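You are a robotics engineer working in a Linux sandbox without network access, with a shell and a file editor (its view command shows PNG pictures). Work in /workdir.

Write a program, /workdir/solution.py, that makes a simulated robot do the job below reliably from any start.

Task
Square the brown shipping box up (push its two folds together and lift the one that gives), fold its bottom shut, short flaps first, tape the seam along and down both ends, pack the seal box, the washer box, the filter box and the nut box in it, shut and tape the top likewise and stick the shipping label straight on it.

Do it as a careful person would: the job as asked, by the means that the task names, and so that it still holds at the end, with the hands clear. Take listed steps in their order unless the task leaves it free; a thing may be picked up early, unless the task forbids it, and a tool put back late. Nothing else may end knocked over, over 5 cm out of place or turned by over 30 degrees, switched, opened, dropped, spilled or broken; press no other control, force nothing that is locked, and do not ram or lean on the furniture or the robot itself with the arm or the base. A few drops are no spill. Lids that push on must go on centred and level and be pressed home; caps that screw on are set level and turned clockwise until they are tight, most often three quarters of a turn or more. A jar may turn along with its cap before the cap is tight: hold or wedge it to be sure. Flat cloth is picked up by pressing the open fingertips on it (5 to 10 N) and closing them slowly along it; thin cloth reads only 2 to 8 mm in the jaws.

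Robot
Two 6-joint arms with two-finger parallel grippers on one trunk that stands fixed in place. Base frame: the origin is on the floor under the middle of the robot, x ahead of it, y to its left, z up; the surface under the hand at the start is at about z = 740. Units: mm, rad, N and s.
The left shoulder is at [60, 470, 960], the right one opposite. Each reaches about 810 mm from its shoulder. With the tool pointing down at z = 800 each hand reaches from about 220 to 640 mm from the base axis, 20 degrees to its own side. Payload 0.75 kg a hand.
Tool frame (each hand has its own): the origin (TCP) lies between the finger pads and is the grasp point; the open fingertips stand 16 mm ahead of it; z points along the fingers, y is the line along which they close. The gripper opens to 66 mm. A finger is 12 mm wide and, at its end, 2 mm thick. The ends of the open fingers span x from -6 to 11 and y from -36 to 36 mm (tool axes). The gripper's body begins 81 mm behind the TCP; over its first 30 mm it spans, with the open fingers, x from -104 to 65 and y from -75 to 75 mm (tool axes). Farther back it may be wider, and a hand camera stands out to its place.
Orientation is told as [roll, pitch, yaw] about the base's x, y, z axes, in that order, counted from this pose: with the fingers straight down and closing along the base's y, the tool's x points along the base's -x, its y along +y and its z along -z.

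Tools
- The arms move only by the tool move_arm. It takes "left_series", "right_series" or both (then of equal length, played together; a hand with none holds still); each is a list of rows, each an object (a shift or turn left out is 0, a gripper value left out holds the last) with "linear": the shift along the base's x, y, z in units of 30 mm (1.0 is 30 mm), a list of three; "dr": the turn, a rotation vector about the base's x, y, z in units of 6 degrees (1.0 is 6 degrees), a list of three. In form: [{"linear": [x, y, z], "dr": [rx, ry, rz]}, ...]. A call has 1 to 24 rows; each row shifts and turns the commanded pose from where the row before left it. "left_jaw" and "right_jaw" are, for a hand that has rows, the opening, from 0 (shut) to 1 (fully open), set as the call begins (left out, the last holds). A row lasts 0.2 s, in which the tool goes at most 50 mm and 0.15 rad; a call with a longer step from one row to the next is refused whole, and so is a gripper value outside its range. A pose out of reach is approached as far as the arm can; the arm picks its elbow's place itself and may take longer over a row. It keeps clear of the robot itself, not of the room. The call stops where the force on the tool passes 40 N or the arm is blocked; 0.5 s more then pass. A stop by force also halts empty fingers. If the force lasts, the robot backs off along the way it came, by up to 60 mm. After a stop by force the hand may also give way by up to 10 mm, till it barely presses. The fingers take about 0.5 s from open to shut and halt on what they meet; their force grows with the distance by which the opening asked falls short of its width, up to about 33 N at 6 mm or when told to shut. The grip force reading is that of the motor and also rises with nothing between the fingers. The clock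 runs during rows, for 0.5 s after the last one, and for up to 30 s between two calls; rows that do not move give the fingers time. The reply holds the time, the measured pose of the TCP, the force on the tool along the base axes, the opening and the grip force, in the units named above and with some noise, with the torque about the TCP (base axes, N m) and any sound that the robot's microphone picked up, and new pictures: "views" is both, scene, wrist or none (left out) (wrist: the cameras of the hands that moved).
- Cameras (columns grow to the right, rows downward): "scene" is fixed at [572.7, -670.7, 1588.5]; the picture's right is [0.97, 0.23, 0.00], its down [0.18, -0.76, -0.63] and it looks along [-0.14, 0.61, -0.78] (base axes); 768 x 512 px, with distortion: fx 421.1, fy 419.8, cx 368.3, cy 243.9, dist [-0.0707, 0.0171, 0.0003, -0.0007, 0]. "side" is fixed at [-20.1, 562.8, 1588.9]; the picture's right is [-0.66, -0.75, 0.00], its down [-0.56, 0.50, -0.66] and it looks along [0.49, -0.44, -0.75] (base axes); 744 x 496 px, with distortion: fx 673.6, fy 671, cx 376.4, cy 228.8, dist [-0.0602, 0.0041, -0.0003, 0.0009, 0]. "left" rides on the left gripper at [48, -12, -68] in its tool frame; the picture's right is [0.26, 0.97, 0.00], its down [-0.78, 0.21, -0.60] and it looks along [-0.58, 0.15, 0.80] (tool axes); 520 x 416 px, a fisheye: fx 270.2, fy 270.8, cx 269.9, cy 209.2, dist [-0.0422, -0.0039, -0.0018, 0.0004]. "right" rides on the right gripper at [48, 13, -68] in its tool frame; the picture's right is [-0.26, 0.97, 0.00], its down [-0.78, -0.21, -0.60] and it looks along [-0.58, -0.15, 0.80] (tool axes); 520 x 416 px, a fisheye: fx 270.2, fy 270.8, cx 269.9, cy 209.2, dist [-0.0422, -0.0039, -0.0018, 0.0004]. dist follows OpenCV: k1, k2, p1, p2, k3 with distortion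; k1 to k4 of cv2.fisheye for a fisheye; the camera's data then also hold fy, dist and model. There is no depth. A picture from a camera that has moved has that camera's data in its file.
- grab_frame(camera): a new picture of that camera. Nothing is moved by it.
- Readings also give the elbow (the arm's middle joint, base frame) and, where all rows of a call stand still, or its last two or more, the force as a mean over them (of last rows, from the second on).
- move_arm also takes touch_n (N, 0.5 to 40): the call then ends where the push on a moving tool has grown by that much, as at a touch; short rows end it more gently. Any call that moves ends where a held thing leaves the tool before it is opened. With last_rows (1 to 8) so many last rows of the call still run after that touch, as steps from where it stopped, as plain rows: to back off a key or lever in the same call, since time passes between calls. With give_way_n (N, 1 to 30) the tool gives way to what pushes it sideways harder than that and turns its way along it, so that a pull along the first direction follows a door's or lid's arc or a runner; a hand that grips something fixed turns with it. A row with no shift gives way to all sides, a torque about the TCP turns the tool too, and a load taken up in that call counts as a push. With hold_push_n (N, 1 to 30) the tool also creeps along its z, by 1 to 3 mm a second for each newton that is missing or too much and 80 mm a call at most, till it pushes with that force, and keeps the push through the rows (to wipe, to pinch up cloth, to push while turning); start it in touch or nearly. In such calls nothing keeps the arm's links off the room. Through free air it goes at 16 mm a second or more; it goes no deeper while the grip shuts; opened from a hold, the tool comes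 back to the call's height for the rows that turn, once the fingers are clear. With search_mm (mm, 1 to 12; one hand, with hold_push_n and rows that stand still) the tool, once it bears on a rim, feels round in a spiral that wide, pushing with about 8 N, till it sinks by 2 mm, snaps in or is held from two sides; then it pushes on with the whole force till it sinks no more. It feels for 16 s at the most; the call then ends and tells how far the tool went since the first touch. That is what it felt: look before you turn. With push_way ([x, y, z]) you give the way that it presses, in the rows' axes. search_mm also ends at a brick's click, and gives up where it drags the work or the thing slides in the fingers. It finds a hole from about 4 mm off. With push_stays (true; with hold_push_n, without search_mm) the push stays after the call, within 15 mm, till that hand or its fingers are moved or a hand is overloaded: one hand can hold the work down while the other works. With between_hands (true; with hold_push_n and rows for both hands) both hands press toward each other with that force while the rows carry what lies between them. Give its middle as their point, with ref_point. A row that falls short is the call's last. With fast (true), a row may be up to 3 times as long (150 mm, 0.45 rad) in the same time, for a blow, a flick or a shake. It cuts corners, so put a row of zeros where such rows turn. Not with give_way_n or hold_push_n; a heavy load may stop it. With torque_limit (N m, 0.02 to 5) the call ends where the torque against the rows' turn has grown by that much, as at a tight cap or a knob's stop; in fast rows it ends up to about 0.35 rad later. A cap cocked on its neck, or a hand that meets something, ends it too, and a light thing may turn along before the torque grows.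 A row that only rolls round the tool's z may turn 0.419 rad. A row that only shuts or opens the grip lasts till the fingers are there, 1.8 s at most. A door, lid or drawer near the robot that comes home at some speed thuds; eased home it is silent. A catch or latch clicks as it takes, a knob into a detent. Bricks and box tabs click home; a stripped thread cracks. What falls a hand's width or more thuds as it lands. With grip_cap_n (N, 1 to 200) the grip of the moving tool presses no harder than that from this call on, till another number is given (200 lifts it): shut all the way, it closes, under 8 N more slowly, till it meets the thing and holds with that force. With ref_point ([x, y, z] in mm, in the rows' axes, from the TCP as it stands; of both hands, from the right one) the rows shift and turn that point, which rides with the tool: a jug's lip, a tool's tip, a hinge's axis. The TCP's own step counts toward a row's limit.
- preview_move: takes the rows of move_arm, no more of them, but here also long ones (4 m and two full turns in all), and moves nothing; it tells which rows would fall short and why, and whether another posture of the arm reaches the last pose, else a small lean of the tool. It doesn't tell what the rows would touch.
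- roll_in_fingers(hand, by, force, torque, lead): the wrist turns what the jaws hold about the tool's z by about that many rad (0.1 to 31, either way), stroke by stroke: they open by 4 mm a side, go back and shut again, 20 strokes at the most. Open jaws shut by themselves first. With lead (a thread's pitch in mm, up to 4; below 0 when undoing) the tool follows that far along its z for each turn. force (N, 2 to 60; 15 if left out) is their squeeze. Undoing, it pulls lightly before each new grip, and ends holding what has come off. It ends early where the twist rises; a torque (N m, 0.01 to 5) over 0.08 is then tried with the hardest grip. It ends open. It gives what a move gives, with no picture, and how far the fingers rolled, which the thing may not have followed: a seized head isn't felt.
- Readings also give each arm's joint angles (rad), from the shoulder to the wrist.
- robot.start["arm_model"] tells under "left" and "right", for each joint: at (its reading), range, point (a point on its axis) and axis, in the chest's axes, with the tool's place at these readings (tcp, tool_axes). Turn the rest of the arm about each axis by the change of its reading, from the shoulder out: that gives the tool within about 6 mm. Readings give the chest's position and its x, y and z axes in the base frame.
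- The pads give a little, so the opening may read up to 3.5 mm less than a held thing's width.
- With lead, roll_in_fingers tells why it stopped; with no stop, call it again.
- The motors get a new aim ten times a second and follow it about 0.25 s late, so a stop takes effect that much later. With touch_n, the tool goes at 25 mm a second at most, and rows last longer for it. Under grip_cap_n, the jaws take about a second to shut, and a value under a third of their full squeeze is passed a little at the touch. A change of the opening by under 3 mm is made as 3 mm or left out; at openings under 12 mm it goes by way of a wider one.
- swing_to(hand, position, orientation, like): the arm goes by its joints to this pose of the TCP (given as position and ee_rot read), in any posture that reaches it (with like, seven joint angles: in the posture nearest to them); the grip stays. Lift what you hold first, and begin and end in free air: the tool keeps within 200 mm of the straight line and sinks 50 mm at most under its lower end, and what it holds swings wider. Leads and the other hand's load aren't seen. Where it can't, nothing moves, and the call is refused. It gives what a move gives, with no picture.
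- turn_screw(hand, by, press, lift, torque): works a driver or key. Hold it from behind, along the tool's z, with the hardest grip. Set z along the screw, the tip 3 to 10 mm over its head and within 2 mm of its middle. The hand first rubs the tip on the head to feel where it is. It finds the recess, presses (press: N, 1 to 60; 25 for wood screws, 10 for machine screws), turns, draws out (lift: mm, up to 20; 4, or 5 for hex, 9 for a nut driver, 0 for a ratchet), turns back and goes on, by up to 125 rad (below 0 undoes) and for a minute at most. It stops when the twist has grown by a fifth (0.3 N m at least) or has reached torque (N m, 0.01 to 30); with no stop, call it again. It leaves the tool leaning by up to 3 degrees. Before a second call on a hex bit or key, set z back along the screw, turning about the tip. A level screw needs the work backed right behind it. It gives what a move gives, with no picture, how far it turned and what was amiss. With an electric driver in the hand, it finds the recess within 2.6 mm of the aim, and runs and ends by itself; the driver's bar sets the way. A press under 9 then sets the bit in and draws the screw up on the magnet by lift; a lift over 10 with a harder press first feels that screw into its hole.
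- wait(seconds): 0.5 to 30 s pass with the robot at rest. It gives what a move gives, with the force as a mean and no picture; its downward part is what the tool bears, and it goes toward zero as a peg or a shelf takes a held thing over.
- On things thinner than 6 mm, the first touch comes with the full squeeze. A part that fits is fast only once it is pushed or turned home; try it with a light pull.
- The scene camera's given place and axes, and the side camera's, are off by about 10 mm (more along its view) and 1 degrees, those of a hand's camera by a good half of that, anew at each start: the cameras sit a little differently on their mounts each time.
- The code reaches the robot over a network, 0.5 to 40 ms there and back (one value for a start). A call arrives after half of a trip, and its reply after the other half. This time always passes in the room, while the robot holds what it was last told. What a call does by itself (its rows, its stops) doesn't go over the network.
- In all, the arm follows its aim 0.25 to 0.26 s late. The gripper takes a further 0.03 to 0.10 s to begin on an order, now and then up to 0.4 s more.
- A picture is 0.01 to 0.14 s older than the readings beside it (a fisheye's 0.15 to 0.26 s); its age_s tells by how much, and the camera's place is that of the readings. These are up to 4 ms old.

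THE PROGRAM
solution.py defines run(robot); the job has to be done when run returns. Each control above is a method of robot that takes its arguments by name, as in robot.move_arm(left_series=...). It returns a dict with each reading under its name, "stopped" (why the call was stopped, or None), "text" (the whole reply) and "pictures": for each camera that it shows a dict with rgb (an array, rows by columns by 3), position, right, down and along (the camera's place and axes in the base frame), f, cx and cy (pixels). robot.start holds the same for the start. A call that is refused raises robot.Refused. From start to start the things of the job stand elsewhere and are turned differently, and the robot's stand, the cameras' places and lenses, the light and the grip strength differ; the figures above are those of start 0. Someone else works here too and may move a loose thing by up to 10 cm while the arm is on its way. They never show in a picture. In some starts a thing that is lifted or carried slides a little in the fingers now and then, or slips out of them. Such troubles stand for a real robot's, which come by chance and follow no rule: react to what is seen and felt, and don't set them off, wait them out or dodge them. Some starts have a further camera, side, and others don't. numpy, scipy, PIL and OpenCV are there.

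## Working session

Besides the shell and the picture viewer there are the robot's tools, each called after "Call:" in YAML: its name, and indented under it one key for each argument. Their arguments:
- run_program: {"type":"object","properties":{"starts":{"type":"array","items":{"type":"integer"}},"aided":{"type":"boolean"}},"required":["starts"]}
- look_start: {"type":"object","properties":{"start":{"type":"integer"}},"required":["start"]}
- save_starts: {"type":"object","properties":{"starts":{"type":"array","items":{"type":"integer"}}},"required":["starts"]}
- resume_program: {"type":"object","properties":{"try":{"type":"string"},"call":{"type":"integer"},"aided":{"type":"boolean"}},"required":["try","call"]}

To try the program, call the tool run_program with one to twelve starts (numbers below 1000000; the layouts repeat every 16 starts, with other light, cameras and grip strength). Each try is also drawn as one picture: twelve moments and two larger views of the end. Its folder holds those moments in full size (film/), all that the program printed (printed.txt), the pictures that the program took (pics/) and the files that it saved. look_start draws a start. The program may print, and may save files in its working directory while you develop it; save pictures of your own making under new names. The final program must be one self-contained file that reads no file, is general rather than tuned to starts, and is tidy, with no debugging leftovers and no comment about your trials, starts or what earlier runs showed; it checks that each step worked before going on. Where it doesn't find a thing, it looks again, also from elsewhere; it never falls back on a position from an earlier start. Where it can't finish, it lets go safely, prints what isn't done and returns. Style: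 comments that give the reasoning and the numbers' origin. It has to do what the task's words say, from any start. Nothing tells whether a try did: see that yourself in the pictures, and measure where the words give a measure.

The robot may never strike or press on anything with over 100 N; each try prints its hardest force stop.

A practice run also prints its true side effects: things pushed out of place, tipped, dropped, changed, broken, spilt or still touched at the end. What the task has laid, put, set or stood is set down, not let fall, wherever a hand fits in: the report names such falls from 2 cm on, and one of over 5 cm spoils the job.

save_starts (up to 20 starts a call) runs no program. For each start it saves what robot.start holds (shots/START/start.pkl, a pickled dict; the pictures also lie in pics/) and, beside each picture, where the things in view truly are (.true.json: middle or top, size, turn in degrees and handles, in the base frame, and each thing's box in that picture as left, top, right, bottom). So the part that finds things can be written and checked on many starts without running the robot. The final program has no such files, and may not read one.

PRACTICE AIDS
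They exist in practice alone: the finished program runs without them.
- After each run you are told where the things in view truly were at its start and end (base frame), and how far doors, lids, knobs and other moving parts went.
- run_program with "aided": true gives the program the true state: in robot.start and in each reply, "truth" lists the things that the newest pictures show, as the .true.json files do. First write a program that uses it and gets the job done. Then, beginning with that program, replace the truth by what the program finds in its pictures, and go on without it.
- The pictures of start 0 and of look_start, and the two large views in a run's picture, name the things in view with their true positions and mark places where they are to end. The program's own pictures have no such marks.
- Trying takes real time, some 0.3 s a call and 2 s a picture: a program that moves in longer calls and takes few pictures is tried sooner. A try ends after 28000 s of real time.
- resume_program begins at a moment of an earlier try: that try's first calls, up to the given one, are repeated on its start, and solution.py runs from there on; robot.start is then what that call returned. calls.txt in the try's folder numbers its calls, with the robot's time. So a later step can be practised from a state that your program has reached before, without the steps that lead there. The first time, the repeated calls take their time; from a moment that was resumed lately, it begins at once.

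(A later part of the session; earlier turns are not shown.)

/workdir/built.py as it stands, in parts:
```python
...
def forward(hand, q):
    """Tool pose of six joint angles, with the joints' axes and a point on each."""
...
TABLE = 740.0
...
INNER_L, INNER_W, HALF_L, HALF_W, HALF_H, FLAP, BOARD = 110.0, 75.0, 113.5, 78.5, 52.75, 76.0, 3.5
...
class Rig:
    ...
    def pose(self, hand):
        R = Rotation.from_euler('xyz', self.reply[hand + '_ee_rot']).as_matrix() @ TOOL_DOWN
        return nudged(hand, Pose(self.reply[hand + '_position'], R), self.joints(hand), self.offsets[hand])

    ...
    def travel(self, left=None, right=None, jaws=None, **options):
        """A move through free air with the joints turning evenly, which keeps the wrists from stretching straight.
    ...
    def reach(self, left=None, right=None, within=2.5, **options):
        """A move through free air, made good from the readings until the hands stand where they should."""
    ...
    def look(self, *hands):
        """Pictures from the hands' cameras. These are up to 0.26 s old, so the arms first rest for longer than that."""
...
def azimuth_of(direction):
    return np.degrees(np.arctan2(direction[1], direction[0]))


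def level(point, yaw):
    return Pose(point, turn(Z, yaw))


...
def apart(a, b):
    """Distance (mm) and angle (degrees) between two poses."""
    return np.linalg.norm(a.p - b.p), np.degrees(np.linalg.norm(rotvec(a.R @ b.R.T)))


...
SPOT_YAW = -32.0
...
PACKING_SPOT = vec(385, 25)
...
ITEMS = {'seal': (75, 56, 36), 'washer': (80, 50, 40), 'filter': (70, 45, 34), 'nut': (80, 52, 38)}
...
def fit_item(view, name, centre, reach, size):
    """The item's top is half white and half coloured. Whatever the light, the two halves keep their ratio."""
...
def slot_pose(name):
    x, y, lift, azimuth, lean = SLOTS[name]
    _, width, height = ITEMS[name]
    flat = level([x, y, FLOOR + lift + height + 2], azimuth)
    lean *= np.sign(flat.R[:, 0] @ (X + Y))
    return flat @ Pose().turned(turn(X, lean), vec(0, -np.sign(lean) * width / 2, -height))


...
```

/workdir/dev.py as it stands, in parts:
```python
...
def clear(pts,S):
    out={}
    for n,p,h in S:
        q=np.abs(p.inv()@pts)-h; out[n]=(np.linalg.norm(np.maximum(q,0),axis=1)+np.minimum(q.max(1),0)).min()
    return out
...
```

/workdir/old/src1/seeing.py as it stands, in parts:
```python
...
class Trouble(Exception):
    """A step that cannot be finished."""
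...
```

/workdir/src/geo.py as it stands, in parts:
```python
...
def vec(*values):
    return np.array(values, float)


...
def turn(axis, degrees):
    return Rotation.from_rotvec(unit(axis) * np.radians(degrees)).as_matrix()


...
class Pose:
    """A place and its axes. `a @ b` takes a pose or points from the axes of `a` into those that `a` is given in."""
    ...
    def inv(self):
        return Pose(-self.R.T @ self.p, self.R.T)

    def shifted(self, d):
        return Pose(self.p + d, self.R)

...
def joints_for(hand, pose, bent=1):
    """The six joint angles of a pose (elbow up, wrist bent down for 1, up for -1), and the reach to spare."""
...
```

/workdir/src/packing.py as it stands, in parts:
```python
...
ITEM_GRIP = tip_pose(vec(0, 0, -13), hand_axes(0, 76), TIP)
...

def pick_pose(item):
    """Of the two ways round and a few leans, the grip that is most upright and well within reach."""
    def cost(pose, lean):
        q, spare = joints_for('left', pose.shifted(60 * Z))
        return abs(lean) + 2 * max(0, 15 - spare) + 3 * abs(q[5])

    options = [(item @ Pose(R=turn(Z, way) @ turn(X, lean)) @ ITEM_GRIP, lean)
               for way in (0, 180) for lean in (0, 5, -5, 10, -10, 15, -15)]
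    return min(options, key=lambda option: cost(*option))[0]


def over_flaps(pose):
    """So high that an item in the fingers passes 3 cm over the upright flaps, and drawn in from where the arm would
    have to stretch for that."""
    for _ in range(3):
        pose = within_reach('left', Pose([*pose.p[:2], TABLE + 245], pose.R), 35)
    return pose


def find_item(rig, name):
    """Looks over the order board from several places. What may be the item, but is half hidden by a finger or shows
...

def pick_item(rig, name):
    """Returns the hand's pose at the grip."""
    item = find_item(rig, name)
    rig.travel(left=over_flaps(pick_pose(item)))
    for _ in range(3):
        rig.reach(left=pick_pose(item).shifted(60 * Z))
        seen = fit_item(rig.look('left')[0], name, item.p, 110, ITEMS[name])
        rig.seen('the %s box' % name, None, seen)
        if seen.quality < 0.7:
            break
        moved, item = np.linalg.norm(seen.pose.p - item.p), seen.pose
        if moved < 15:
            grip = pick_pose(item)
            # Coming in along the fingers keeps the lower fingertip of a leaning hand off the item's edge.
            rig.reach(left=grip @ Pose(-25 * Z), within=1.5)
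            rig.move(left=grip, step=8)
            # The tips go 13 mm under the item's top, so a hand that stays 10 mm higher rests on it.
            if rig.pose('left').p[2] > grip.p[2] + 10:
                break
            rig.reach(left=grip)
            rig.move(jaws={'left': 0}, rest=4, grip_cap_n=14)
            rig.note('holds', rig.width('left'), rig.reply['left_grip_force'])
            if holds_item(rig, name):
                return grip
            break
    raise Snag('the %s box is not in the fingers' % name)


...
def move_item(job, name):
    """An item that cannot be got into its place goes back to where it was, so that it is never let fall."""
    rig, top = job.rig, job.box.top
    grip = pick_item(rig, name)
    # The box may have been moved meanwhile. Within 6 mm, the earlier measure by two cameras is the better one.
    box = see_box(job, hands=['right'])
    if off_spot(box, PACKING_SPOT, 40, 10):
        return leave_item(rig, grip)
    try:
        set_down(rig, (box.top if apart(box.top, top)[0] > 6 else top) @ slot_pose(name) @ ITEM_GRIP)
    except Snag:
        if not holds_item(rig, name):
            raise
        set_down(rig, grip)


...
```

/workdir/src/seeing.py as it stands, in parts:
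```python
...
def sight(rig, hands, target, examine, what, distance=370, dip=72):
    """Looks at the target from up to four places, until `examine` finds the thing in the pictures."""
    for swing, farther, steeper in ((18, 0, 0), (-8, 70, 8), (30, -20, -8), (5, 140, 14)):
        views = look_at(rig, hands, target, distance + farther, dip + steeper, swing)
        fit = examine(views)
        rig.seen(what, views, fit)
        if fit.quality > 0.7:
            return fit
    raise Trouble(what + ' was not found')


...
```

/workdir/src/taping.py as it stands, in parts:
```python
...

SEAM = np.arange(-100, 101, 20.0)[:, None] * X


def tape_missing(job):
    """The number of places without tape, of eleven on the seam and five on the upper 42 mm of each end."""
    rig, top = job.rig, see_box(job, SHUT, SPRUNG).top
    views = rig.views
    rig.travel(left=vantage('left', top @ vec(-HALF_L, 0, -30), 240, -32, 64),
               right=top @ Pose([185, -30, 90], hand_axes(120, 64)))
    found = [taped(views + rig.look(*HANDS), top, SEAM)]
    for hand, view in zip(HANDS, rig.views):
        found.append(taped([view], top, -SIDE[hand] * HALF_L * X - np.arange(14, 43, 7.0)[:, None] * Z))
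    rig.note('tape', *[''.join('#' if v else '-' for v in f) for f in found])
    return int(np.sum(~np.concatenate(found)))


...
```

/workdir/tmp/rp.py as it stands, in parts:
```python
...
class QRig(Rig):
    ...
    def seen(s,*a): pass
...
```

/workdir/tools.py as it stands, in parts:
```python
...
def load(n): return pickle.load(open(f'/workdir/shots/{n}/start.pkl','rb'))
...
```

```bash
cd /workdir && cat src/labelling.py && sed -n 10,66p src/squaring.py && sed -n 178,270p src/squaring.py && grep -n "def withdraw" -A14 src/boxwork.py
```

```text
from packing import *

# ---- Labelling ----

# The label's axes: origin in its middle, x along it and away from the end that overhangs the feeder.
# One finger goes under that end's right corner and one over it.
LABEL_GRIP = tip_pose(vec(-46, -26, 0), turn(Y, 22) @ hand_axes(55, 0, 90), (2, 0, 11))
# The label goes on the near flap, where the hand reaches it and its 76 mm are still wholly on the top.
LABEL_Y = -33.0


def push_out(job):
    """The hand that lays the label reaches back over the robot's platform unless the box stands 395 mm out."""
    rig, top = job.rig, job.box.top
    way = (400 - top.p[0]) / top.R[0, 1]
    if way > 12:
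        top = top @ Pose(-ALONG * X)
        rig.travel(right=(top @ back_stop(25)).shifted(70 * Z), jaws={'right': 60})
        rig.reach(right=top @ back_stop(15))
        rig.move(right=top @ back_stop(-way), step=8)
        rig.move(right=(top @ back_stop(25 - way)).shifted(70 * Z))
        job.box.top = job.box.top @ Pose(way * Y)
    see_box(job)


def take_label(job):
    """The feeder is sought beside the gun's mat."""
    rig, centre = job.rig, job.gun @ vec(-100, -85, 0)
    centre[2] = FEEDER
    label = sight(rig, ['right'], centre, lambda views: fit_label(views[0], centre, 160, range(-40, 41, 8)),
                  'the label', 230, 88).pose
    grip = (label @ LABEL_GRIP).shifted(4 * Z)
    ready = grip @ Pose(-45 * Z)
    rig.travel(right=ready.shifted(90 * Z), jaws={'right': 30})
    rig.reach(right=ready)
    view, = rig.look('right')
    again = Sighting(view, view.white(), LABEL_HALF, 1, label, 1)
    rig.seen('the label', None, again)
    if again.quality < 0.7 or apart(again.pose, label)[0] > 9:
        raise Snag('the label is not where it was')
    rig.reach(right=grip, step=10)
    rig.move(jaws={'right': 0}, rest=4, grip_cap_n=200)
    rig.move(right=[grip.shifted(45 * Z), grip.shifted(vec(-20, 0, 130))], step=12)


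def hanging_label(held):
    """The label as six strips that droop like a beam. Values: shift and turn of the held end, slope of the free one."""
    def shape(v):
        slope = 22 + (v[:, 6:] - 22) * (1 - (1 - np.arange(6) / 5) ** 3)
        R = turns(Y, slope.ravel()).reshape(-1, 6, 3, 3)
        along = R[..., 0] * LABEL_HALF[0] / 3
        return placed(Slabs(np.cumsum(along, 1) - along / 2, R, [LABEL_HALF / [6, 1, 1]] * 6), held, v)
    return shape


def label_askew(rig):
    """The label sags and turns between the pads. Returns the angle by which its free end hangs to the side."""
    views = rig.look('left')
    held = rig.pose('right') @ LABEL_GRIP.inv() @ Pose([-LABEL_HALF[0], 0, 4])
    fit = locate(views, [views[0].white()], hanging_label(held), [[0, 0, 0, -6, 0, yaw, 42] for yaw in (0, 12, -12)],
                 [6, 6, 3, 5, 4, 10, 10], [15, 15, 0, 0, 0, 25, 0], enough=0.7, spacing=4)
    rig.seen('the label held', views, fit)
    if fit.found < 25:
        raise Snag('the label is not between the fingers')
    first, *_, last = held.inv() @ hanging_label(held)(fit.x[None]).p[0]
    return np.degrees(np.arcsin((last - first)[1] / (LABEL_HALF[0] * 5 / 3)))


def lay_label(job):
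    """The free end touches first and sticks; the hand then comes down and back, so that the label lies out flat."""
    rig, top = job.rig, job.box.top @ Pose(LABEL_Y * Y)

    def at(x, z, y=0):
        return top @ Pose([x, y, z]) @ LABEL_GRIP

    # The wrist has to roll over on the way, which tips the hand down; the label must stay above the feeder meanwhile.
    first, last = (rig.solve('right', pose) for pose in (rig.aim['right'], at(14, 105)))
    way = [forward('right', first + (last - first) * s)[0] for s in (0.15, 0.3, 0.5, 0.7, 0.85)]
    rig.travel(right=[Pose([*pose.p[:2], FEEDER + 195], pose.R) for pose in way] + [at(14, 105)],
               left=vantage('left', top @ vec(0, 0, 70), 230, -40, 88))
    rig.reach(right=at(14, 105))
    askew = label_askew(rig)
    rig.note('askew', askew)
    rig.packed(top)
    top = top @ Pose().turned(turn(Z, -askew), vec(*LABEL_GRIP.p[:2], 0))
    rig.reach(right=at(14, 80))
    rig.reach(right=at(13, 50), step=6)
    rig.reach(right=at(2, 20), step=6)
    rig.move(jaws={'right': 12}, rest=3)
    rig.move(right=at(-3, 25, -30), step=6)
    rig.move(right=at(2, 80, -90), step=12)


def label_on_box(job):
    """The label's pose, if it lies on the box's top."""
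    rig, top = job.rig, see_box(job).top
    rig.travel(left=vantage('left', top.p, 280, -40, 92))
    seen = fit_label(rig.look('left')[0], top.p, 70, azimuth_of(top.R[:, 0]) + np.arange(-40, 41, 8))
    rig.seen('the label', None, seen)
    rig.packed(top)
    return level([*seen.pose.p[:2], top.p[2]], azimuth_of(seen.pose.R[:, 0])) if seen.quality > 0.7 else None


def press_label(job, label):
    """Dabs the label down from its middle outward; wiping could shift it before the glue holds."""
    rig, R = job.rig, hand_axes(90, 66)
    park(rig, 'left')
    rig.travel(right=label @ touching(40 * Z, Z, R, 20), jaws={'right': 20})
    for x in (0, 40, -40):
        for y in (0, 27, -27):
            dab = label @ touching(vec(x, y, 0), Z, R, 20)
            rig.move(right=dab.shifted(14 * Z), step=15)
            with suppress(Snag):
                rig.move(right=rig.loaded('right', dab, (-5 * Z, TIP)), step=8)
            rig.note('dab', (label.inv() @ (rig.pose('right') @ TIP))[2], rig.force('right')[2])
            rig.move(right=dab.shifted(14 * Z), step=15)


def stick_label(job):
    for _ in range(4):
        try:
            push_out(job)
            take_label(job)
            lay_label(job)
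        except Snag:
            withdraw(job.rig, job.box.top.p[2] + 115)
        label = label_on_box(job)
        if label:
            break
    else:
        raise Trouble('the label could not be laid on the box')
    press_label(job, label)
    label = label_on_box(job)
    if not label or apart(label, job.box.top)[1] > 7:
        raise Trouble('the label does not lie straight on the box')

def survey(job):
    """Calibrates the arms, and chooses the spot for the work: wholly on the table, and clear of the gun."""
    rig = job.rig
    for _ in range(3):
        job.lying = calibrate(rig, find_flat_box(rig))
        if job.lying is not None:
            break
    else:
        raise Trouble('the cameras could not be calibrated')
    edge = find_table_edge(rig)
    job.gun = job.idle = see_gun(rig, Pose([590, -380, TABLE + 35]), 400)
    job.spot = vec(np.clip(edge + 130, 380, 415), max(-45, job.gun.p[1] + 256))


def flat_press(frame, height):
    """The hands over the flat box, which reaches from y = -260 to 110 in its frame."""
    return {h: frame @ tip_pose(vec(-30, y, height), hand_axes(-SIDE[h] * 48, 77), TIP)
            for h, y in (('left', 50), ('right', -190))}


def slide_flat(rig, flat, goal):
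    """Both hands press their open fingertips on the flat box, which grips them better than the table, and move it."""
    start, end = lying_frame(flat), lying_frame(goal)
    # A half open box is pressed flat again on the way down.
    rig.travel(**flat_press(start, 80 + 2 * INNER_W * np.sin(np.radians(flat[4]))))
    rig.reach(**flat_press(start, 30))
    drag = 4 * capped(end.p - start.p, 10) / 10
    for frame, force in ((start, -5 * Z), (end, drag - 5 * Z)):
        rig.move(**{h: rig.loaded(h, p, (force, TIP)) for h, p in flat_press(frame, 12).items()}, step=8)
    rig.move(**flat_press(end, 25), step=8)
    rig.anchor(*HANDS)
    rig.rise(TABLE + 120, *HANDS)


def flat_goal(job):
    """The nearest place where both fingertips find table beside the flat box and the right hand clears the gun."""
    x, y, z, yaw, corner = job.lying
    y = max(min(y, 110), job.gun.p[1] + np.interp(job.gun.p[0], [560, 600], [452, 432]))
    return vec(np.clip(x, 472, 478), y, z, np.clip(yaw, -3, 2), min(corner, 12))


def place_flat(job):
    for _ in range(4):
        job.lying = see_lying_box(job.rig, job.lying)
        goal = flat_goal(job)
        job.rig.note('flat', job.lying, goal)
        if np.all(np.abs(goal - job.lying) < [8, 8, 1, 3, 1]):
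            return
        slide_flat(job.rig, job.lying, goal)
    job.lying = see_lying_box(job.rig, job.lying)


def spatula(point, azimuth, dip, width):
    """The hand with one finger above the other and the lower fingertip at `point`."""
    R = tool_axes(heading(azimuth, dip), heading(azimuth, dip - 90))
    return tip_pose(point, R, (3, -max(2, width / 2 + 1), 16))
    swing_wall(rig, frame, corner - 14, depth, True)
    rig.note('deep')
    rig.wait(20)
    swing_wall(rig, frame, depth, 60, True)


def see_corner(job, hands):
    job.rig.rise(TABLE + 220, *hands)
    job.lying = see_lying_box(job.rig, job.lying, hands)
    return job.lying[4]


def open_up(job):
    """The left hand holds the left fold's side down; the right one pushes its fold towards it and lifts it."""
    rig, depth = job.rig, 135
    if job.lying[4] > 90:
        return rig.wait(20)
    if job.lying[4] < AJAR or job.lying[4] < 60 and np.any(np.abs(flat_goal(job) - job.lying) > [50, 50, 1, 18, 1]):
        place_flat(job)
    frame = lying_frame(job.lying)
    rig.travel(left=clamp_pose(frame, -160, 130), right=wedge_pose(frame, -285, 170), jaws={'left': 0, 'right': 66})
    floor = clamp_flap(job)
    if job.lying[4] < AJAR:
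        lift_fold(job, floor)
    for _ in range(3):
        if rig.pose('left').p[2] < floor + 1.2 or not AJAR <= see_corner(job, ['right']) < 86:
            break
        depth = 135 if job.lying[4] < 65 else min(150, depth + 91 - job.lying[4])
        overfold(job, depth)
    release_flap(rig, frame)


def square_box(job):
    for _ in range(5):
        try:
            open_up(job)
        except Snag:
            withdraw(job.rig, TABLE + 220)
        if 83 < see_corner(job, HANDS) < 103:
            return
    raise Trouble('the box could not be squared up')


def lying_pose(values):
    """The lying box's middle and axes: x along it, y up, z away from the robot."""
    corner = np.radians(values[4])
    return lying_frame(values) @ Pose([0, -INNER_W * np.cos(corner), BOARD + INNER_W * np.sin(corner)], LYING)


def tip_up(job):
    """The left hand takes the upper long flap at the near end and stands the box on its far end, bottom up."""
    rig = job.rig
    box = lying_pose(job.lying)
    grip = Pose([25 - INNER_W * np.cos(np.radians(job.lying[4])), 76.75, -102], tool_axes(turn(Y, -25) @ Z, Y))
    way, swing = [], SPOT_YAW + 90 - job.lying[3]
    for s in np.linspace(0, 1, 10):
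        R = turn(Z, s * swing) @ box.R @ turn(X, 90 * s)
        xy = box.p[:2] + (job.spot - box.p[:2]) * min(1, 1.5 * s)
        way.append(Pose([*xy, TABLE + 12 + 127 * abs(R[2, 2]) + HALF_W * abs(R[2, 1])], R) @ grip)
    park(rig, 'right')
    rig.travel(left=(box @ grip @ Pose(-70 * Z)).shifted(90 * Z), jaws={'left': 66})
    rig.reach(left=box @ grip @ Pose(-60 * Z))
    rig.reach(left=box @ grip, step=15)
    rig.move(jaws={'left': 0}, rest=4)
    rig.note('pinched', rig.width('left'))
    if rig.width('left') < 1:
        raise Snag('the flap is not between the fingers')
    rig.move(left=way[0], step=10)
    rig.move(left=way[1:], step=20)
    rig.move(left=way[-1].shifted(-12 * Z), step=8, rest=2)
    rig.note('down')
    rig.move(jaws={'left': 50}, rest=3)
    rig.move(left=rig.aim['left'] @ Pose(-70 * Z), step=20)


def stand_up(job):
    """A box that has slid out of the fingers on the way has either come to stand or fallen back."""
    rig = job.rig
    job.box = Box(level([*job.spot, TABLE + 127 + HALF_H], SPOT_YAW), 180 - job.lying[4], np.zeros(4), 0)
    for _ in range(4):
        try:
            tip_up(job)
        except Snag:
            withdraw(rig, job.box.top.p[2] + 115)
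        with suppress(Trouble):
            return see_box(job)
        see_corner(job, HANDS)
    raise Trouble('the box could not be stood up')
49:def withdraw(rig, height):
50-    """After a snag: lets go of what the fingers may hold, and takes both hands straight up."""
51-    rig.anchor(*HANDS)
52-    for _ in range(3):
53-        with suppress(Snag):
54-            rig.move(jaws={h: max(rig.width(h) + 8, 20) for h in HANDS}, rest=2, grip_cap_n=200)
55-            rig.move(**{h: rig.aim[h] @ Pose(-15 * Z) for h in HANDS}, step=10)
56-            rig.rise(height, *HANDS)
57-            return
```

```bash
cd /workdir && ls shots | head -40 && ls shots/13/pics && python3 -c "
import json
d=json.load(open('shots/13/pics/000_scene.true.json'))
print(json.dumps(d)[:2500])"; cat tmp/rp.py; cat tmp/dtape2.py
```

```text
0
1
10
11
12
13
14
15
2
3
4
5
6
7
8
9
000_left.json
000_left.png
000_left.true.json
000_right.json
000_right.png
000_right.true.json
000_scene.json
000_scene.png
000_scene.true.json
000_side.json
000_side.png
000_side.true.json
{"time_s": 0.0, "things": [{"name": "brown shipping box", "centre": [473.0, 56.0, 742.0], "size": [220.0, 101.0, 4.0], "yaw": -108.0, "tilt": 0, "foot_top_z": [740.0, 743.0]}, {"name": "seal box", "centre": [405.0, 257.0, 764.0], "size": [75.0, 56.0, 36.0], "yaw": 10.0, "tilt": 0, "foot_top_z": [746.0, 782.0], "box": [274, 181, 297, 214]}, {"name": "brown shipping box inside", "top": [430.0, 70.0, 818.0], "size": [208.0, 138.0], "yaw": -108.0}, {"name": "washer box", "centre": [391.0, 356.0, 766.0], "size": [80.0, 50.0, 40.0], "yaw": 5.0, "tilt": 0, "foot_top_z": [746.0, 786.0], "box": [252, 165, 270, 183]}, {"name": "filter box", "centre": [534.0, 276.0, 763.0], "size": [70.0, 45.0, 34.0], "yaw": 7.0, "tilt": 0, "foot_top_z": [746.0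, 780.0], "box": [304, 162, 339, 193]}, {"name": "nut box", "centre": [520.0, 375.0, 765.0], "size": [80.0, 52.0, 38.0], "yaw": 11.0, "tilt": 0, "foot_top_z": [746.0, 784.0], "box": [277, 142, 317, 175]}, {"name": "shipping label", "centre": [503.0, -499.0, 821.0], "size": [76.0, 114.0, 0.0], "yaw": -86.0, "tilt": 0, "foot_top_z": [820.0, 822.0], "box": [514, 378, 608, 461]}, {"name": "order board", "centre": [458.0, 315.0, 743.0], "size": [200.0, 300.0, 6.0], "yaw": -82.0, "tilt": 0, "foot_top_z": [740.0, 746.0], "box": [271, 145, 361, 220]}, {"name": "brown shipping box back bottom flap", "centre": [342.0, -59.0, 751.0], "handles": [[303.0, -84.0, 751.0]], "moves": "turns", "axis": [-0.31, -0.95, 0.0], "pivot": [378.0, -71.0, 751.0], "now": 0.0, "shut_open": [90.0, 0.0], "box": [290, 260, 351, 351]}, {"name": "brown shipping box right bottom flap", "centre": [335.0, -94.0, 744.0], "handles": [[314.0, -62.0, 744.0]], "moves": "turns", "axis": [0.31, 0.95, -0.03], "pivot": [371.0, -106.0, 744.0], "now": -0.0, "shut_open": [90.0, 0.0], "box": [311, 342, 351, 352]}, {"name": "brown shipping box left bottom flap", "centre": [403.0, 116.0, 748.0], "handles": [[367.0, 102.0, 749.0]], "moves": "turns", "axis": [-0.31, -0.95, 0.03], "pivot": [439.0, 104.0, 748.0], "now": 0.0, "shut_open": [90.0, 0.0], "box": [283, 216, 328, 265]}, {"name": "brown shipping box back wall", "centre": [426.0, -87.0, 751.0], "moves": "turns", "axis": [-0.95, 0.31, 0.0], "pivot": [392.0, -191.0, 749.0], "now": 178.0, "shut_open": [90.0, 0.0], "box": [326, 250, 407, 344]}, {"name": "brown shipping box right wall", "centre": [415.0, -120.0, 744.0], "moves": "turns", "axis": [-0.95, 0.31, 0.0], "pivot": [439.0, -49.0, 743.0], "now": 2.0, "shut_open": [90.0, 0.
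"""replays the pictures of an unaided run through the program's own calibration"""
import sys
sys.path.insert(0,'/workdir/tmp')
from proof import *
from main import *
import seeing
def pic_of(f):
    pic=json.load(open(f[:-4]+'.json')); pic['rgb']=cv2.imread(f)[...,::-1].copy(); return pic
def readings(f):
    hand='left' if 'left' in os.path.basename(f) else 'right'
    H=Camera(pic_of(f)).pose@MOUNT[hand].inv()
    q=joints_for(hand,H,1)[0]
    return hand,{hand+'_position':H.p,hand+'_ee_rot':Rotation.from_matrix(H.R@TOOL_DOWN.T).as_euler('xyz'),hand+'_joint angles':np.insert(q,2,0),hand+'_gripper_width':66}
class Mock:
    def __init__(s,run):
        s.G=grabs(run); s.k=0; s.r={'stopped':None,'text':'','t':0}; s.peek(); s.start=s.r
    def peek(s):
        s.r=dict(s.r)
        for j in (1,0):
            if j==0 or s.k+1<len(s.G) and s.G[s.k+1][2]==s.G[s.k][2]+1: s.r.update(readings(s.G[s.k+j][1])[1])
    def move_arm(s,**k): return s.r
    def wait(s,seconds): s.peek(); return s.r
    def grab_frame(s,camera):
        f=s.G[s.k][1]; s.k+=1; assert camera in os.path.basename(f),(camera,f); return {'pictures':{camera:pic_of(f)}}
class QRig(Rig):
    def note(s,*a): pass
    def seen(s,*a): pass
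    def play(s,*a,**k): pass
def calibrated(run):
    run=glob.glob('/workdir/runs/'+run)[0]; m=Mock(run); rig=QRig(m)
    assert calibrate(rig,find_flat_box(rig)) is not None
    return rig
def look_of(rig,call,hands):
    m=rig.robot; m.k=[c for t,f,c in m.G].index(call); return rig.look(*hands)
import sys; sys.path.insert(0,"/workdir/tmp")
from rp import *
from multiprocessing import Pool
def one(run):
    rig=calibrated(run); out=[]
    G=rig.robot.G
    pairs=[c for (t,f,c),(t2,f2,c2) in zip(G,G[1:]) if c2==c+1 and 'left' in os.path.basename(f)]
    for c in [c for c in pairs if c>200 and c+4 in pairs]:
        v2=look_of(rig,c+4,HANDS)
        if v2[1].pose.p[0]<470: continue
        z,under=(TABLE+127+HALF_H,0) if v2[1].pose.p[2]>1005 else (TABLE+2*HALF_H,90)
        views=look_of(rig,c,HANDS)
        box=Box(level([400,-35,z],SPOT_YAW),90,SHUT,under); fit=fit_box(views,box,(SHUT,))
        top=adjusted(box.top,fit.x); top=level(top.p,azimuth_of(top.R[:,0]))
        s=lambda f:''.join('#' if v else '-' for v in f)
        tr=[s(taped(views+v2,top,np.array([-112,-110,-108,-106,-104,-100,100,104,106,108,110,112.])[:,None]*X))]
        for hand,view in zip(HANDS,v2): tr.append(s(taped([view],top,-SIDE[hand]*HALF_L*X-np.array([3,5,7,9,11,14,28,35,38,42,46,50,54.])[:,None]*Z)))
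        out.append('%s %d %s seam %s L %s R %s'%(run,c,'b' if under==0 else 't',*tr))
    return out
if __name__=='__main__':
    import warnings; warnings.simplefilter('ignore')
    runs=sorted(os.path.basename(r) for a in sys.argv[1:] for r in glob.glob('/workdir/runs/%s_start*'%a))
    with Pool(2) as p:
        for o in p.map(one,runs): print('\n'.join(o))
```

```bash
cd /workdir && cp -r src tmp/src_v3 && python3 - <<'EOF'
import re
p='src/packing.py'; s=open(p).read()
old=s[s.index('def pick_pose(item):'):s.index('def over_flaps(pose):')]
new='''# The outline of the gripper's body where it begins, in the tool's axes.
BODY = vec(0, 0, -81) + np.array([[-104, 0, 0], [65, 0, 0], [-25, 75, 0], [25, 75, 0], [-25, -75, 0], [25, -75, 0]])


def grip_on(item, top):
    """The hand in the item's axes: of the two ways round and a few leans, the one that is most upright, well within
    reach, and has the body clear of the spread far flap, on which it would tip the empty box up."""
    def cost(hold, lean):
        q, spare = joints_for('left', (item @ hold).shifted(60 * Z))
        # With 15 mm to spare, that flap reaches to y = 147 and x = 127 in the top's axes. The wrist rolls 3.1 rad at most.
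        x, y, _ = (top.inv() @ item @ hold @ BODY).T
        over_flap = np.minimum(147 - y, 127 - np.abs(x)).max()
        return abs(lean) + 2 * max(0, 15 - spare) + 2 * max(0, over_flap) + 3 * abs(q[5]) + 100 * max(0, abs(q[5]) - 2.7)

    options = [(Pose(R=turn(Z, way) @ turn(X, lean)) @ ITEM_GRIP, lean)
               for way in (0, 180) for lean in (0, 5, -5, 10, -10, 15, -15)]
    return min(options, key=lambda option: cost(*option))[0]


'''
s=s.replace(old,new)
old=s[s.index('def pick_item(rig, name):'):s.index("        seen = fit_item(rig.look('left')[0], name, item.p, 110")]
new='''def pick_item(rig, name, top):
    """Returns the hand's pose at the grip."""
    item = find_item(rig, name)
    for _ in range(3):
        hold = grip_on(item, top)
        rig.travel(left=over_flaps(item @ hold))
        rig.reach(left=(item @ hold).shifted(60 * Z))
'''
s=s.replace(old,new)
s=s.replace("grip = pick_pose(item)","grip = item @ hold").replace("grip = pick_item(rig, name)\n","grip = pick_item(rig, name, top)\n")
open(p,'w').write(s)
EOF
grep -n "def joints_for" -A42 src/geo.py src/shapes.py src/vision.py | head -80; grep -n "class Pose" -A40 src/geo.py | head -60; python3 -c "
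import pickle
d=pickle.load(open('shots/13/start.pkl','rb'))
print([j['range'] for j in d['arm_model']['left']['joints']] if 'joints' in d['arm_model']['left'] else d['arm_model']['left'])"
```

```text
src/geo.py:98:def joints_for(hand, pose, bent=1):
src/geo.py-99-    """The six joint angles of a pose (elbow up, wrist bent down for 1, up for -1), and the reach to spare."""
src/geo.py-100-    w = pose.p - HAND * pose.R[:, 2] - SHOULDER[hand]
src/geo.py-101-    az = np.arctan2(w[1], w[0])
src/geo.py-102-    r, d = np.hypot(w[0], w[1]), np.linalg.norm(w)
src/geo.py-103-    bend = np.arccos(np.clip((d * d - UPPER_ARM ** 2 - FOREARM ** 2) / (2 * UPPER_ARM * FOREARM), -1, 1))
src/geo.py-104-    upper = np.arctan2(r, w[2]) - np.arctan2(FOREARM * np.sin(bend), UPPER_ARM + FOREARM * np.cos(bend))
src/geo.py-105-    M = (from_rotvec(Z * az) @ from_rotvec(Y * (upper + bend))).T @ pose.R
src/geo.py-106-    s = -SIDE[hand]
src/geo.py-107-    q = vec(s * az, upper - ELBOW_KINK, bend + ELBOW_KINK, s * np.arctan2(bent * M[1, 2], bent * M[0, 2]),
src/geo.py-108-            bent * np.arccos(np.clip(M[2, 2], -1, 1)), s * np.arctan2(bent * M[2, 1], -bent * M[2, 0]))
src/geo.py-109-    return q, UPPER_ARM + FOREARM - d
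src/geo.py-110-
src/geo.py-111-
src/geo.py-112-def wrap(a):
src/geo.py-113-    return (a + np.pi) % (2 * np.pi) - np.pi
src/geo.py-114-
src/geo.py-115-
src/geo.py-116-def forward(hand, q):
src/geo.py-117-    """Tool pose of six joint angles, with the joints' axes and a point on each."""
src/geo.py-118-    s = -SIDE[hand]
src/geo.py-119-    R1 = from_rotvec(Z * s * q[0])
src/geo.py-120-    elbow = SHOULDER[hand] + R1 @ from_rotvec(Y * (q[1] + ELBOW_KINK)) @ (Z * UPPER_ARM)
src/geo.py-121-    R3 = R1 @ from_rotvec(Y * (q[1] + q[2]))
src/geo.py-122-    wrist = elbow + R3[:, 2] * FOREARM
src/geo.py-123-    R4 = R3 @ from_rotvec(Z * s * q[3])
src/geo.py-124-    R = R4 @ from_rotvec(Y * q[4]) @ from_rotvec(Z * s * q[5])
src/geo.py-125-    axes = np.array([Z * s, R1[:, 1], R1[:, 1], R3[:, 2] * s, R4[:, 1], R[:, 2] * s])
src/geo.py-126-    points = np.array([SHOULDER[hand], SHOULDER[hand], elbow, wrist, wrist, wrist])
src/geo.py-127-    return Pose(wrist + HAND * R[:, 2], R), axes, points
src/geo.py-128-
src/geo.py-129-
src/geo.py-130-def jacobian(hand, q):
src/geo.py-131-    """Columns: the TCP's shift (m) and turn (rad) for each joint."""
src/geo.py-132-    pose, axes, points = forward(hand, q)
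src/geo.py-133-    return np.vstack([np.cross(axes, pose.p - points).T / 1000, axes.T])
46:class Pose:
47-    """A place and its axes. `a @ b` takes a pose or points from the axes of `a` into those that `a` is given in."""
48-
49-    def __init__(self, p=(0, 0, 0), R=None):
50-        self.p = np.array(p, float)
51-        self.R = np.eye(3) if R is None else np.array(R, float)
52-
53-    def __matmul__(self, other):
54-        if isinstance(other, Pose):
55-            return Pose(self.R @ other.p + self.p, self.R @ other.R)
56-        return np.asarray(other, float) @ self.R.T + self.p
57-
58-    def inv(self):
59-        return Pose(-self.R.T @ self.p, self.R.T)
60-
61-    def shifted(self, d):
62-        return Pose(self.p + d, self.R)
63-
64-    def turned(self, R, about):
65-        return Pose(about + R @ (self.p - about), R @ self.R)
66-
67-    def towards(self, other, s):
68-        return Pose(self.p + s * (other.p - self.p), from_rotvec(s * rotvec(other.R @ self.R.T)) @ self.R)
69-
70-
71-class Camera:
72-    """OpenCV's fisheye model, with the data that come with a hand camera's picture."""
73-
74-    def __init__(self, pic):
75-        self.rgb = pic['rgb']
76-        R = np.column_stack([pic['right'], pic['down'], pic['along']]).astype(float)
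77-        self.pose = Pose(pic['position'], Rotation.from_matrix(R).as_matrix())
78-        self.f, self.c, self.k = vec(pic['f'], pic['fy']), vec(pic['cx'], pic['cy']), vec(*pic['dist'])
79-
80-    def project(self, points, pose=None):
81-        pose, k = pose or self.pose, self.k
82-        q = (np.asarray(points, float) - pose.p) @ pose.R
83-        r = np.hypot(q[..., 0], q[..., 1]) + 1e-9
84-        t = np.minimum(np.arctan2(r, q[..., 2]), 1.6)
85-        t2 = t * t
86-        d = q[..., :2] * (t * (1 + t2 * (k[0] + t2 * (k[1] + t2 * (k[2] + t2 * k[3])))) / r)[..., None]
{'at': [0.43616, -0.02915, 0.0, 1.70309, -0.00035, 1.48859, 0.43337], 'range': [[-3.05433, 3.05433], [-1.81514, 1.22173], [0.0, 0.0], [0.03491, 3.10669], [-3.05433, 3.05433], [-1.8326, 2.19911], [-3.05433, 3.05433]], 'point': [[60.0, 470.0, -48.0], [60.0, 470.0, 0.0], [60.0, 470.0, 0.0], [106.0, 448.6, 301.6], [286.3, 364.5, 281.0], [376.5, 322.5, 270.7], [374.5, 323.4, 166.0]], 'axis': [[0.0, 0.0, -1.0], [0.4225, 0.9064, 0.0], [0.0, 0.0, 0.0], [0.4225, 0.9064, 0.0], [-0.9016, 0.4202, 0.1029], [0.4225, 0.9064, 0.0004], [0.0187, -0.0092, 0.9998]], 'slides': [False, False, False, False, False, False, False], 'tcp': [372.8, 324.3, 71.0], 'tool_axes': [[-0.9998, 0.002, 0.0179], [0.0021, 1.0, 0.0091], [-0.0179, 0.0092, -0.9998]]}
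```

```bash
cd /workdir && grep -n "def apart" -A8 src/*.py; cat > tmp/picks.py <<'EOF'
import sys,json,glob
sys.path.insert(0,'/workdir'); sys.path.insert(0,'/workdir/src')
from main import *
def old(item):
    def cost(pose, lean):
        q, spare = joints_for('left', pose.shifted(60 * Z))
        return abs(lean) + 2 * max(0, 15 - spare) + 3 * abs(q[5])
    options = [(item @ Pose(R=turn(Z, way) @ turn(X, lean)) @ ITEM_GRIP, lean) for way in (0, 180) for lean in (0, 5, -5, 10, -10, 15, -15)]
    return min(options, key=lambda option: cost(*option))[0]
top=level([*PACKING_SPOT,TABLE+2*HALF_H],SPOT_YAW)
def desc(g,item):
    q,sp=joints_for('left',g.shifted(60*Z)); x,y,_=(top.inv()@g@BODY).T
    h=item.inv()@g@ITEM_GRIP.inv()
    return 'way %4.0f lean %4.0f q6 %5.2f q4 %5.2f spare %4.0f over %4.0f'%(azimuth_of(h.R[:,0]),np.degrees(np.arctan2(h.R[2,1],h.R[2,2])),q[5],q[3],sp,np.minimum(147-y,127-abs(x)).max())
for n in range(16):
    T={}
    for f in glob.glob('/workdir/shots/%d/pics/*.true.json'%n):
        for t in json.load(open(f))['things']: T[t['name']]=t
    for name in ITEMS:
        t=T.get(name+' box')
        if not t: print(n,name,'none'); continue
        item=level([*t['centre'][:2],t['foot_top_z'][1]],t['yaw'])
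        a,b=old(item),item@grip_on(item,top)
        ch=not np.allclose(a.R,b.R)
        x,y,_=(top.inv()@a@BODY).T
        if ch or np.minimum(147-y,127-abs(x)).max()>-25: print(n,name,item.p[:2],t['yaw'],'|',desc(a,item),'|',desc(b,item) if ch else 'same')
EOF
./py tmp/picks.py
```

```text
src/boxwork.py:28:def apart(a, b):
src/boxwork.py-29-    """Distance (mm) and angle (degrees) between two poses."""
src/boxwork.py-30-    return np.linalg.norm(a.p - b.p), np.degrees(np.linalg.norm(rotvec(a.R @ b.R.T)))
src/boxwork.py-31-
src/boxwork.py-32-
src/boxwork.py-33-def first_in_reach(hand, poses):
src/boxwork.py-34-    """The first pose that leaves the arm 10 mm of reach and its joints 2 degrees, or else the last one."""
src/boxwork.py-35-    for pose in poses:
src/boxwork.py-36-        q, spare = joints_for(hand, pose)
2 filter [539. 188.] -89.0 | way   -0 lean    0 q6 -1.20 q4  0.24 spare   69 over   -6 | same
13 seal [405. 257.] 10.0 | way    0 lean    0 q6  1.01 q4 -0.27 spare  228 over   26 | way  180 lean    0 q6 -2.56 q4  0.16 spare  155 over   -3
15 nut [499. 200.] -172.0 | way  180 lean    0 q6  0.87 q4 -0.21 spare  121 over   25 | way   -0 lean    0 q6 -2.53 q4  0.14 spare   45 over   -3
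```

```bash
cd /workdir && python3 - <<'EOF'
p='src/packing.py'; s=open(p).read()
a='''        moved, item = np.linalg.norm(seen.pose.p - item.p), seen.pose
        if moved < 15:
'''
b='''        (moved, turned), item = apart(seen.pose, item), seen.pose
        if moved < 15 and turned < 15:
'''
assert a in s; s=s.replace(a,b)
s=s.replace("The wrist rolls 3.1 rad at most.","The wrist rolls 3.05 rad at most.")
open(p,'w').write(s)

p='src/seeing.py'; s=open(p).read()
a='''    """Looks at the target from up to four places, until `examine` finds the thing in the pictures."""
'''
b='''    """Looks at the target from up to four places, until `examine` finds the thing in the pictures. Where only one hand
    looks, the other may hide or tip the thing, so that the step is worth doing again with both hands clear."""
'''
assert a in s; s=s.replace(a,b)
a="    raise Trouble(what + ' was not found')\n"
b="    raise (Snag if len(hands) == 1 else Trouble)(what + ' was not found')\n"
assert a in s; s=s.replace(a,b)
open(p,'w').write(s)
EOF
./py tmp/dtape2.py 108 109 2>&1 | tail -60
```

```text
108_start309 332 b seam ############ L ############# R -############
108_start309 714 t seam ############ L ############# R #############
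108_start319 305 b seam ############ L ############# R -############
108_start319 695 t seam ############ L ############# R -############
108_start400 274 b seam ############ L ############# R #############
108_start400 640 t seam ############ L ############# R #############
108_start402 269 b seam ############ L ############# R --###########
108_start402 671 t seam ############ L ############# R -############
108_start404 281 b seam ############ L ############# R --###########
108_start404 656 t seam ############ L ############# R #############
108_start405 275 b seam ############ L ############# R #############
108_start405 662 t seam ############ L ############# R #############
108_start408 285 b seam ############ L ############# R -------------
108_start408 368 b seam ############ L ############# R #####--------
108_start408 455 b seam ############ L ############# R -------------
108_start408 548 b seam ############ L ############# R -------------
108_start410 278 b seam ############ L ############# R -############
108_start410 665 t seam ############ L ############# R #############
108_start411 288 b seam ############ L ############# R -############
108_start411 716 t seam ############ L ############# R #############
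108_start412 269 b seam ############ L ############# R -############
108_start412 653 t seam ############ L ############# R -############
108_start414 270 b seam ############ L ############# R #############
108_start414 647 t seam ############ L ############# R -############
108_start415 269 b seam ############ L ############# R -############
108_start415 649 t seam ############ L ############# R #############
109_start402 269 b seam ############ L ############# R --###########
109_start402 658 t seam ##----###### L ############# R #############
109_start402 747 t seam ############ L ############# R #############
109_start408 271 b seam ############ L ############# R -#########---
109_start408 363 b seam ############ L ############# R -############
109_start408 733 t seam ############ L ############# R #############
109_start513 294 b seam ############ L ############# R -############
109_start513 679 t seam ############ L ############# R #############
109_start514 261 b seam ############ L ############# R -############
109_start514 648 t seam ############ L ############# R #############
109_start515 293 b seam ############ L ############# R --###########
109_start515 672 t seam ######------ L ############# R ------#######
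109_start515 760 t seam ############ L ############# R #############
109_start517 276 b seam ############ L ############# R -############
109_start517 684 t seam ############ L ############# R #############
109_start518 276 b seam ############ L ############# R --###########
109_start518 672 t seam ############ L ############# R #############
109_start519 281 b seam ############ L ############# R ---##########
109_start519 705 t seam ############ L ############# R --###########
109_start520 264 b seam ############ L ############# R -############
109_start520 663 t seam ############ L ############# R #############
109_start521 269 b seam ############ L ############# R #############
109_start521 648 t seam ############ L ############# R #############
109_start525 276 b seam ############ L ############# R --###########
109_start526 260 b seam ############ L ############# R #############
109_start526 642 t seam ############ L ############# R #############
```

```bash
cd /workdir && python3 - <<'EOF'
p='src/taping.py'; s=open(p).read()
a="SEAM = np.arange(-100, 101, 20.0)[:, None] * X\n"
b="# Stations on the seam, the outer ones 6 mm from the box's edges.\nSEAM = np.linspace(-108, 108, 11)[:, None] * X\n"
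assert a in s; s=s.replace(a,b)
a="np.arange(14, 43, 7.0)[:, None] * Z"
b="np.linspace(10, 42, 5)[:, None] * Z"
assert a in s; s=s.replace(a,b)
open(p,'w').write(s)
EOF
grep -n "HALF_L\b.*=" src/shapes.py src/geo.py src/vision.py | head -3
./build && python3 tmp/unused.py; ./build /workdir/solution.py && cp solution.py tmp/sol_v4.py && diff tmp/sol_v3.py solution.py; python3 -c "import ast;ast.parse(open('/workdir/solution.py').read())"; awk 'length>130' solution.py | wc -l
```

```text
src/shapes.py:8:INNER_L, INNER_W, HALF_L, HALF_W, HALF_H, FLAP, BOARD = 110.0, 75.0, 113.5, 78.5, 52.75, 76.0, 3.5
/workdir/built.py 2205 lines
unused top ['run']
dup []
Pose unused [] []
Camera unused [] []
View unused [] []
Slabs unused [] []
Wire unused [] []
Fit unused [] []
Snag unused [] []
Rig unused [] []
Trouble unused [] []
Box unused [] []
Stroke unused [] []
Sighting unused [] []
Job unused [] []
outline unused {'spacing', 'margin'} missing set() shadows set()
long []
/workdir/solution.py 2205 lines
810c810,811
<     """Looks at the target from up to four places, until `examine` finds the thing in the pictures."""
---
>     """Looks at the target from up to four places, until `examine` finds the thing in the pictures. Where only one hand
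>     looks, the other may hide or tip the thing, so that the step is worth doing again with both hands clear."""
816c817
<     raise Trouble(what + ' was not found')
---
>     raise (Snag if len(hands) == 1 else Trouble)(what + ' was not found')
1646c1647,1648
< SEAM = np.arange(-100, 101, 20.0)[:, None] * X
---
> # Stations on the seam, the outer ones 6 mm from the box's edges.
> SEAM = np.linspace(-108, 108, 11)[:, None] * X
1657c1659
<         found.append(taped([view], top, -SIDE[hand] * HALF_L * X - np.arange(14, 43, 7.0)[:, None] * Z))
---
>         found.append(taped([view], top, -SIDE[hand] * HALF_L * X - np.linspace(10, 42, 5)[:, None] * Z))
1899,1903c1901,1902
< def pick_pose(item):
<     """Of the two ways round and a few leans, the grip that is most upright and well within reach."""
<     def cost(pose, lean):
<         q, spare = joints_for('left', pose.shifted(60 * Z))
<         return abs(lean) + 2 * max(0, 15 - spare) + 3 * abs(q[5])
---
> # The outline of the gripper's body where it begins, in the tool's axes.
> BODY = vec(0, 0, -81) + np.array([[-104, 0, 0], [65, 0, 0], [-25, 75, 0], [25, 75, 0], [-25, -75, 0], [25, -75, 0]])
1905c1904,1915
<     options = [(item @ Pose(R=turn(Z, way) @ turn(X, lean)) @ ITEM_GRIP, lean)
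---
> 
> def grip_on(item, top):
>     """The hand in the item's axes: of the two ways round and a few leans, the one that is most upright, well within
>     reach, and has the body clear of the spread far flap, on which it would tip the empty box up."""
>     def cost(hold, lean):
>         q, spare = joints_for('left', (item @ hold).shifted(60 * Z))
>         # With 15 mm to spare, that flap reaches to y = 147 and x = 127 in the top's axes. The wrist rolls 3.05 rad at most.
>         x, y, _ = (top.inv() @ item @ hold @ BODY).T
>         over_flap = np.minimum(147 - y, 127 - np.abs(x)).max()
>         return abs(lean) + 2 * max(0, 15 - spare) + 2 * max(0, over_flap) + 3 * abs(q[5]) + 100 * max(0, abs(q[5]) - 2.7)
> 
>     options = [(Pose(R=turn(Z, way) @ turn(X, lean)) @ ITEM_GRIP, lean)
1936c1946
< def pick_item(rig, name):
---
> def pick_item(rig, name, top):
1939d1948
<     rig.travel(left=over_flaps(pick_pose(item)))
1941c1950,1952
<         rig.reach(left=pick_pose(item).shifted(60 * Z))
---
>         hold = grip_on(item, top)
>         rig.travel(left=over_flaps(item @ hold))
>         rig.reach(left=(item @ hold).shifted(60 * Z))
1945,1947c1956,1958
<         moved, item = np.linalg.norm(seen.pose.p - item.p), seen.pose
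<         if moved < 15:
<             grip = pick_pose(item)
---
>         (moved, turned), item = apart(seen.pose, item), seen.pose
>         if moved < 15 and turned < 15:
>             grip = item @ hold
1981c1992
<     grip = pick_item(rig, name)
---
>     grip = pick_item(rig, name, top)
0
```

```bash
cd /workdir && cat >> tmp/picks.py <<'EOF'
print()
for name,p,yaw in (('seal',[405,257,782],10),('nut',[499,200,784],-172),('nut',[499,200,784],8)):
    item=level(p,yaw); g=item@grip_on(item,top); slot=top@slot_pose(name)@ITEM_GRIP
    for nm,pose in (('over',over_flaps(g)),('+60',g.shifted(60*Z)),('-25',g@Pose(-25*Z)),('grip',g),('over slot',over_flaps(slot)),('slot',slot)):
        q,sp=joints_for('left',pose); print(name,nm,np.round(q,2),round(sp))
    a,b=(joints_for('left',over_flaps(x))[0] for x in (g,slot))
    print('  z on the way',[round(forward('left',a+(b-a)*s)[0].p[2]) for s in np.linspace(0,1,9)])
EOF
./py tmp/picks.py | tail -22
```

```text
seal over [ 0.48  0.31  1.43  0.15  1.6  -2.5 ] 111
seal +60 [ 0.48  0.48  1.66  0.16  1.21 -2.56] 155
seal -25 [ 0.47  0.56  1.66  0.16  1.13 -2.58] 155
seal grip [ 0.48  0.59  1.69  0.17  1.06 -2.59] 161
seal over slot [ 0.91  0.64  0.88  0.2   1.44 -1.24] 35
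seal slot [ 0.91  0.89  1.09  0.23  0.99 -1.35] 59
  z on the way [985, 985, 985, 985, 985, 985, 985, 985, 985]
nut over [ 0.49  0.64  0.88  0.15  1.81 -2.49] 35
nut +60 [ 0.49  0.84  0.97  0.14  1.52 -2.53] 45
nut -25 [ 0.49  0.91  0.97  0.14  1.46 -2.54] 44
nut grip [ 0.49  0.93  1.02  0.15  1.39 -2.55] 51
nut over slot [ 0.9   0.64  0.88  0.23  1.54 -1.23] 35
nut slot [ 0.9   0.83  1.07  0.25  1.17 -1.32] 57
  z on the way [985, 984, 983, 983, 983, 983, 983, 984, 985]
nut over [ 0.49  0.64  0.88  0.15  1.81 -2.49] 35
nut +60 [ 0.49  0.84  0.97  0.14  1.52 -2.53] 45
nut -25 [ 0.49  0.91  0.97  0.14  1.46 -2.54] 44
nut grip [ 0.49  0.93  1.02  0.15  1.39 -2.55] 51
nut over slot [ 0.9   0.64  0.88  0.23  1.54 -1.23] 35
nut slot [ 0.9   0.83  1.07  0.25  1.17 -1.32] 57
  z on the way [985, 984, 983, 983, 983, 983, 983, 984, 985]
```

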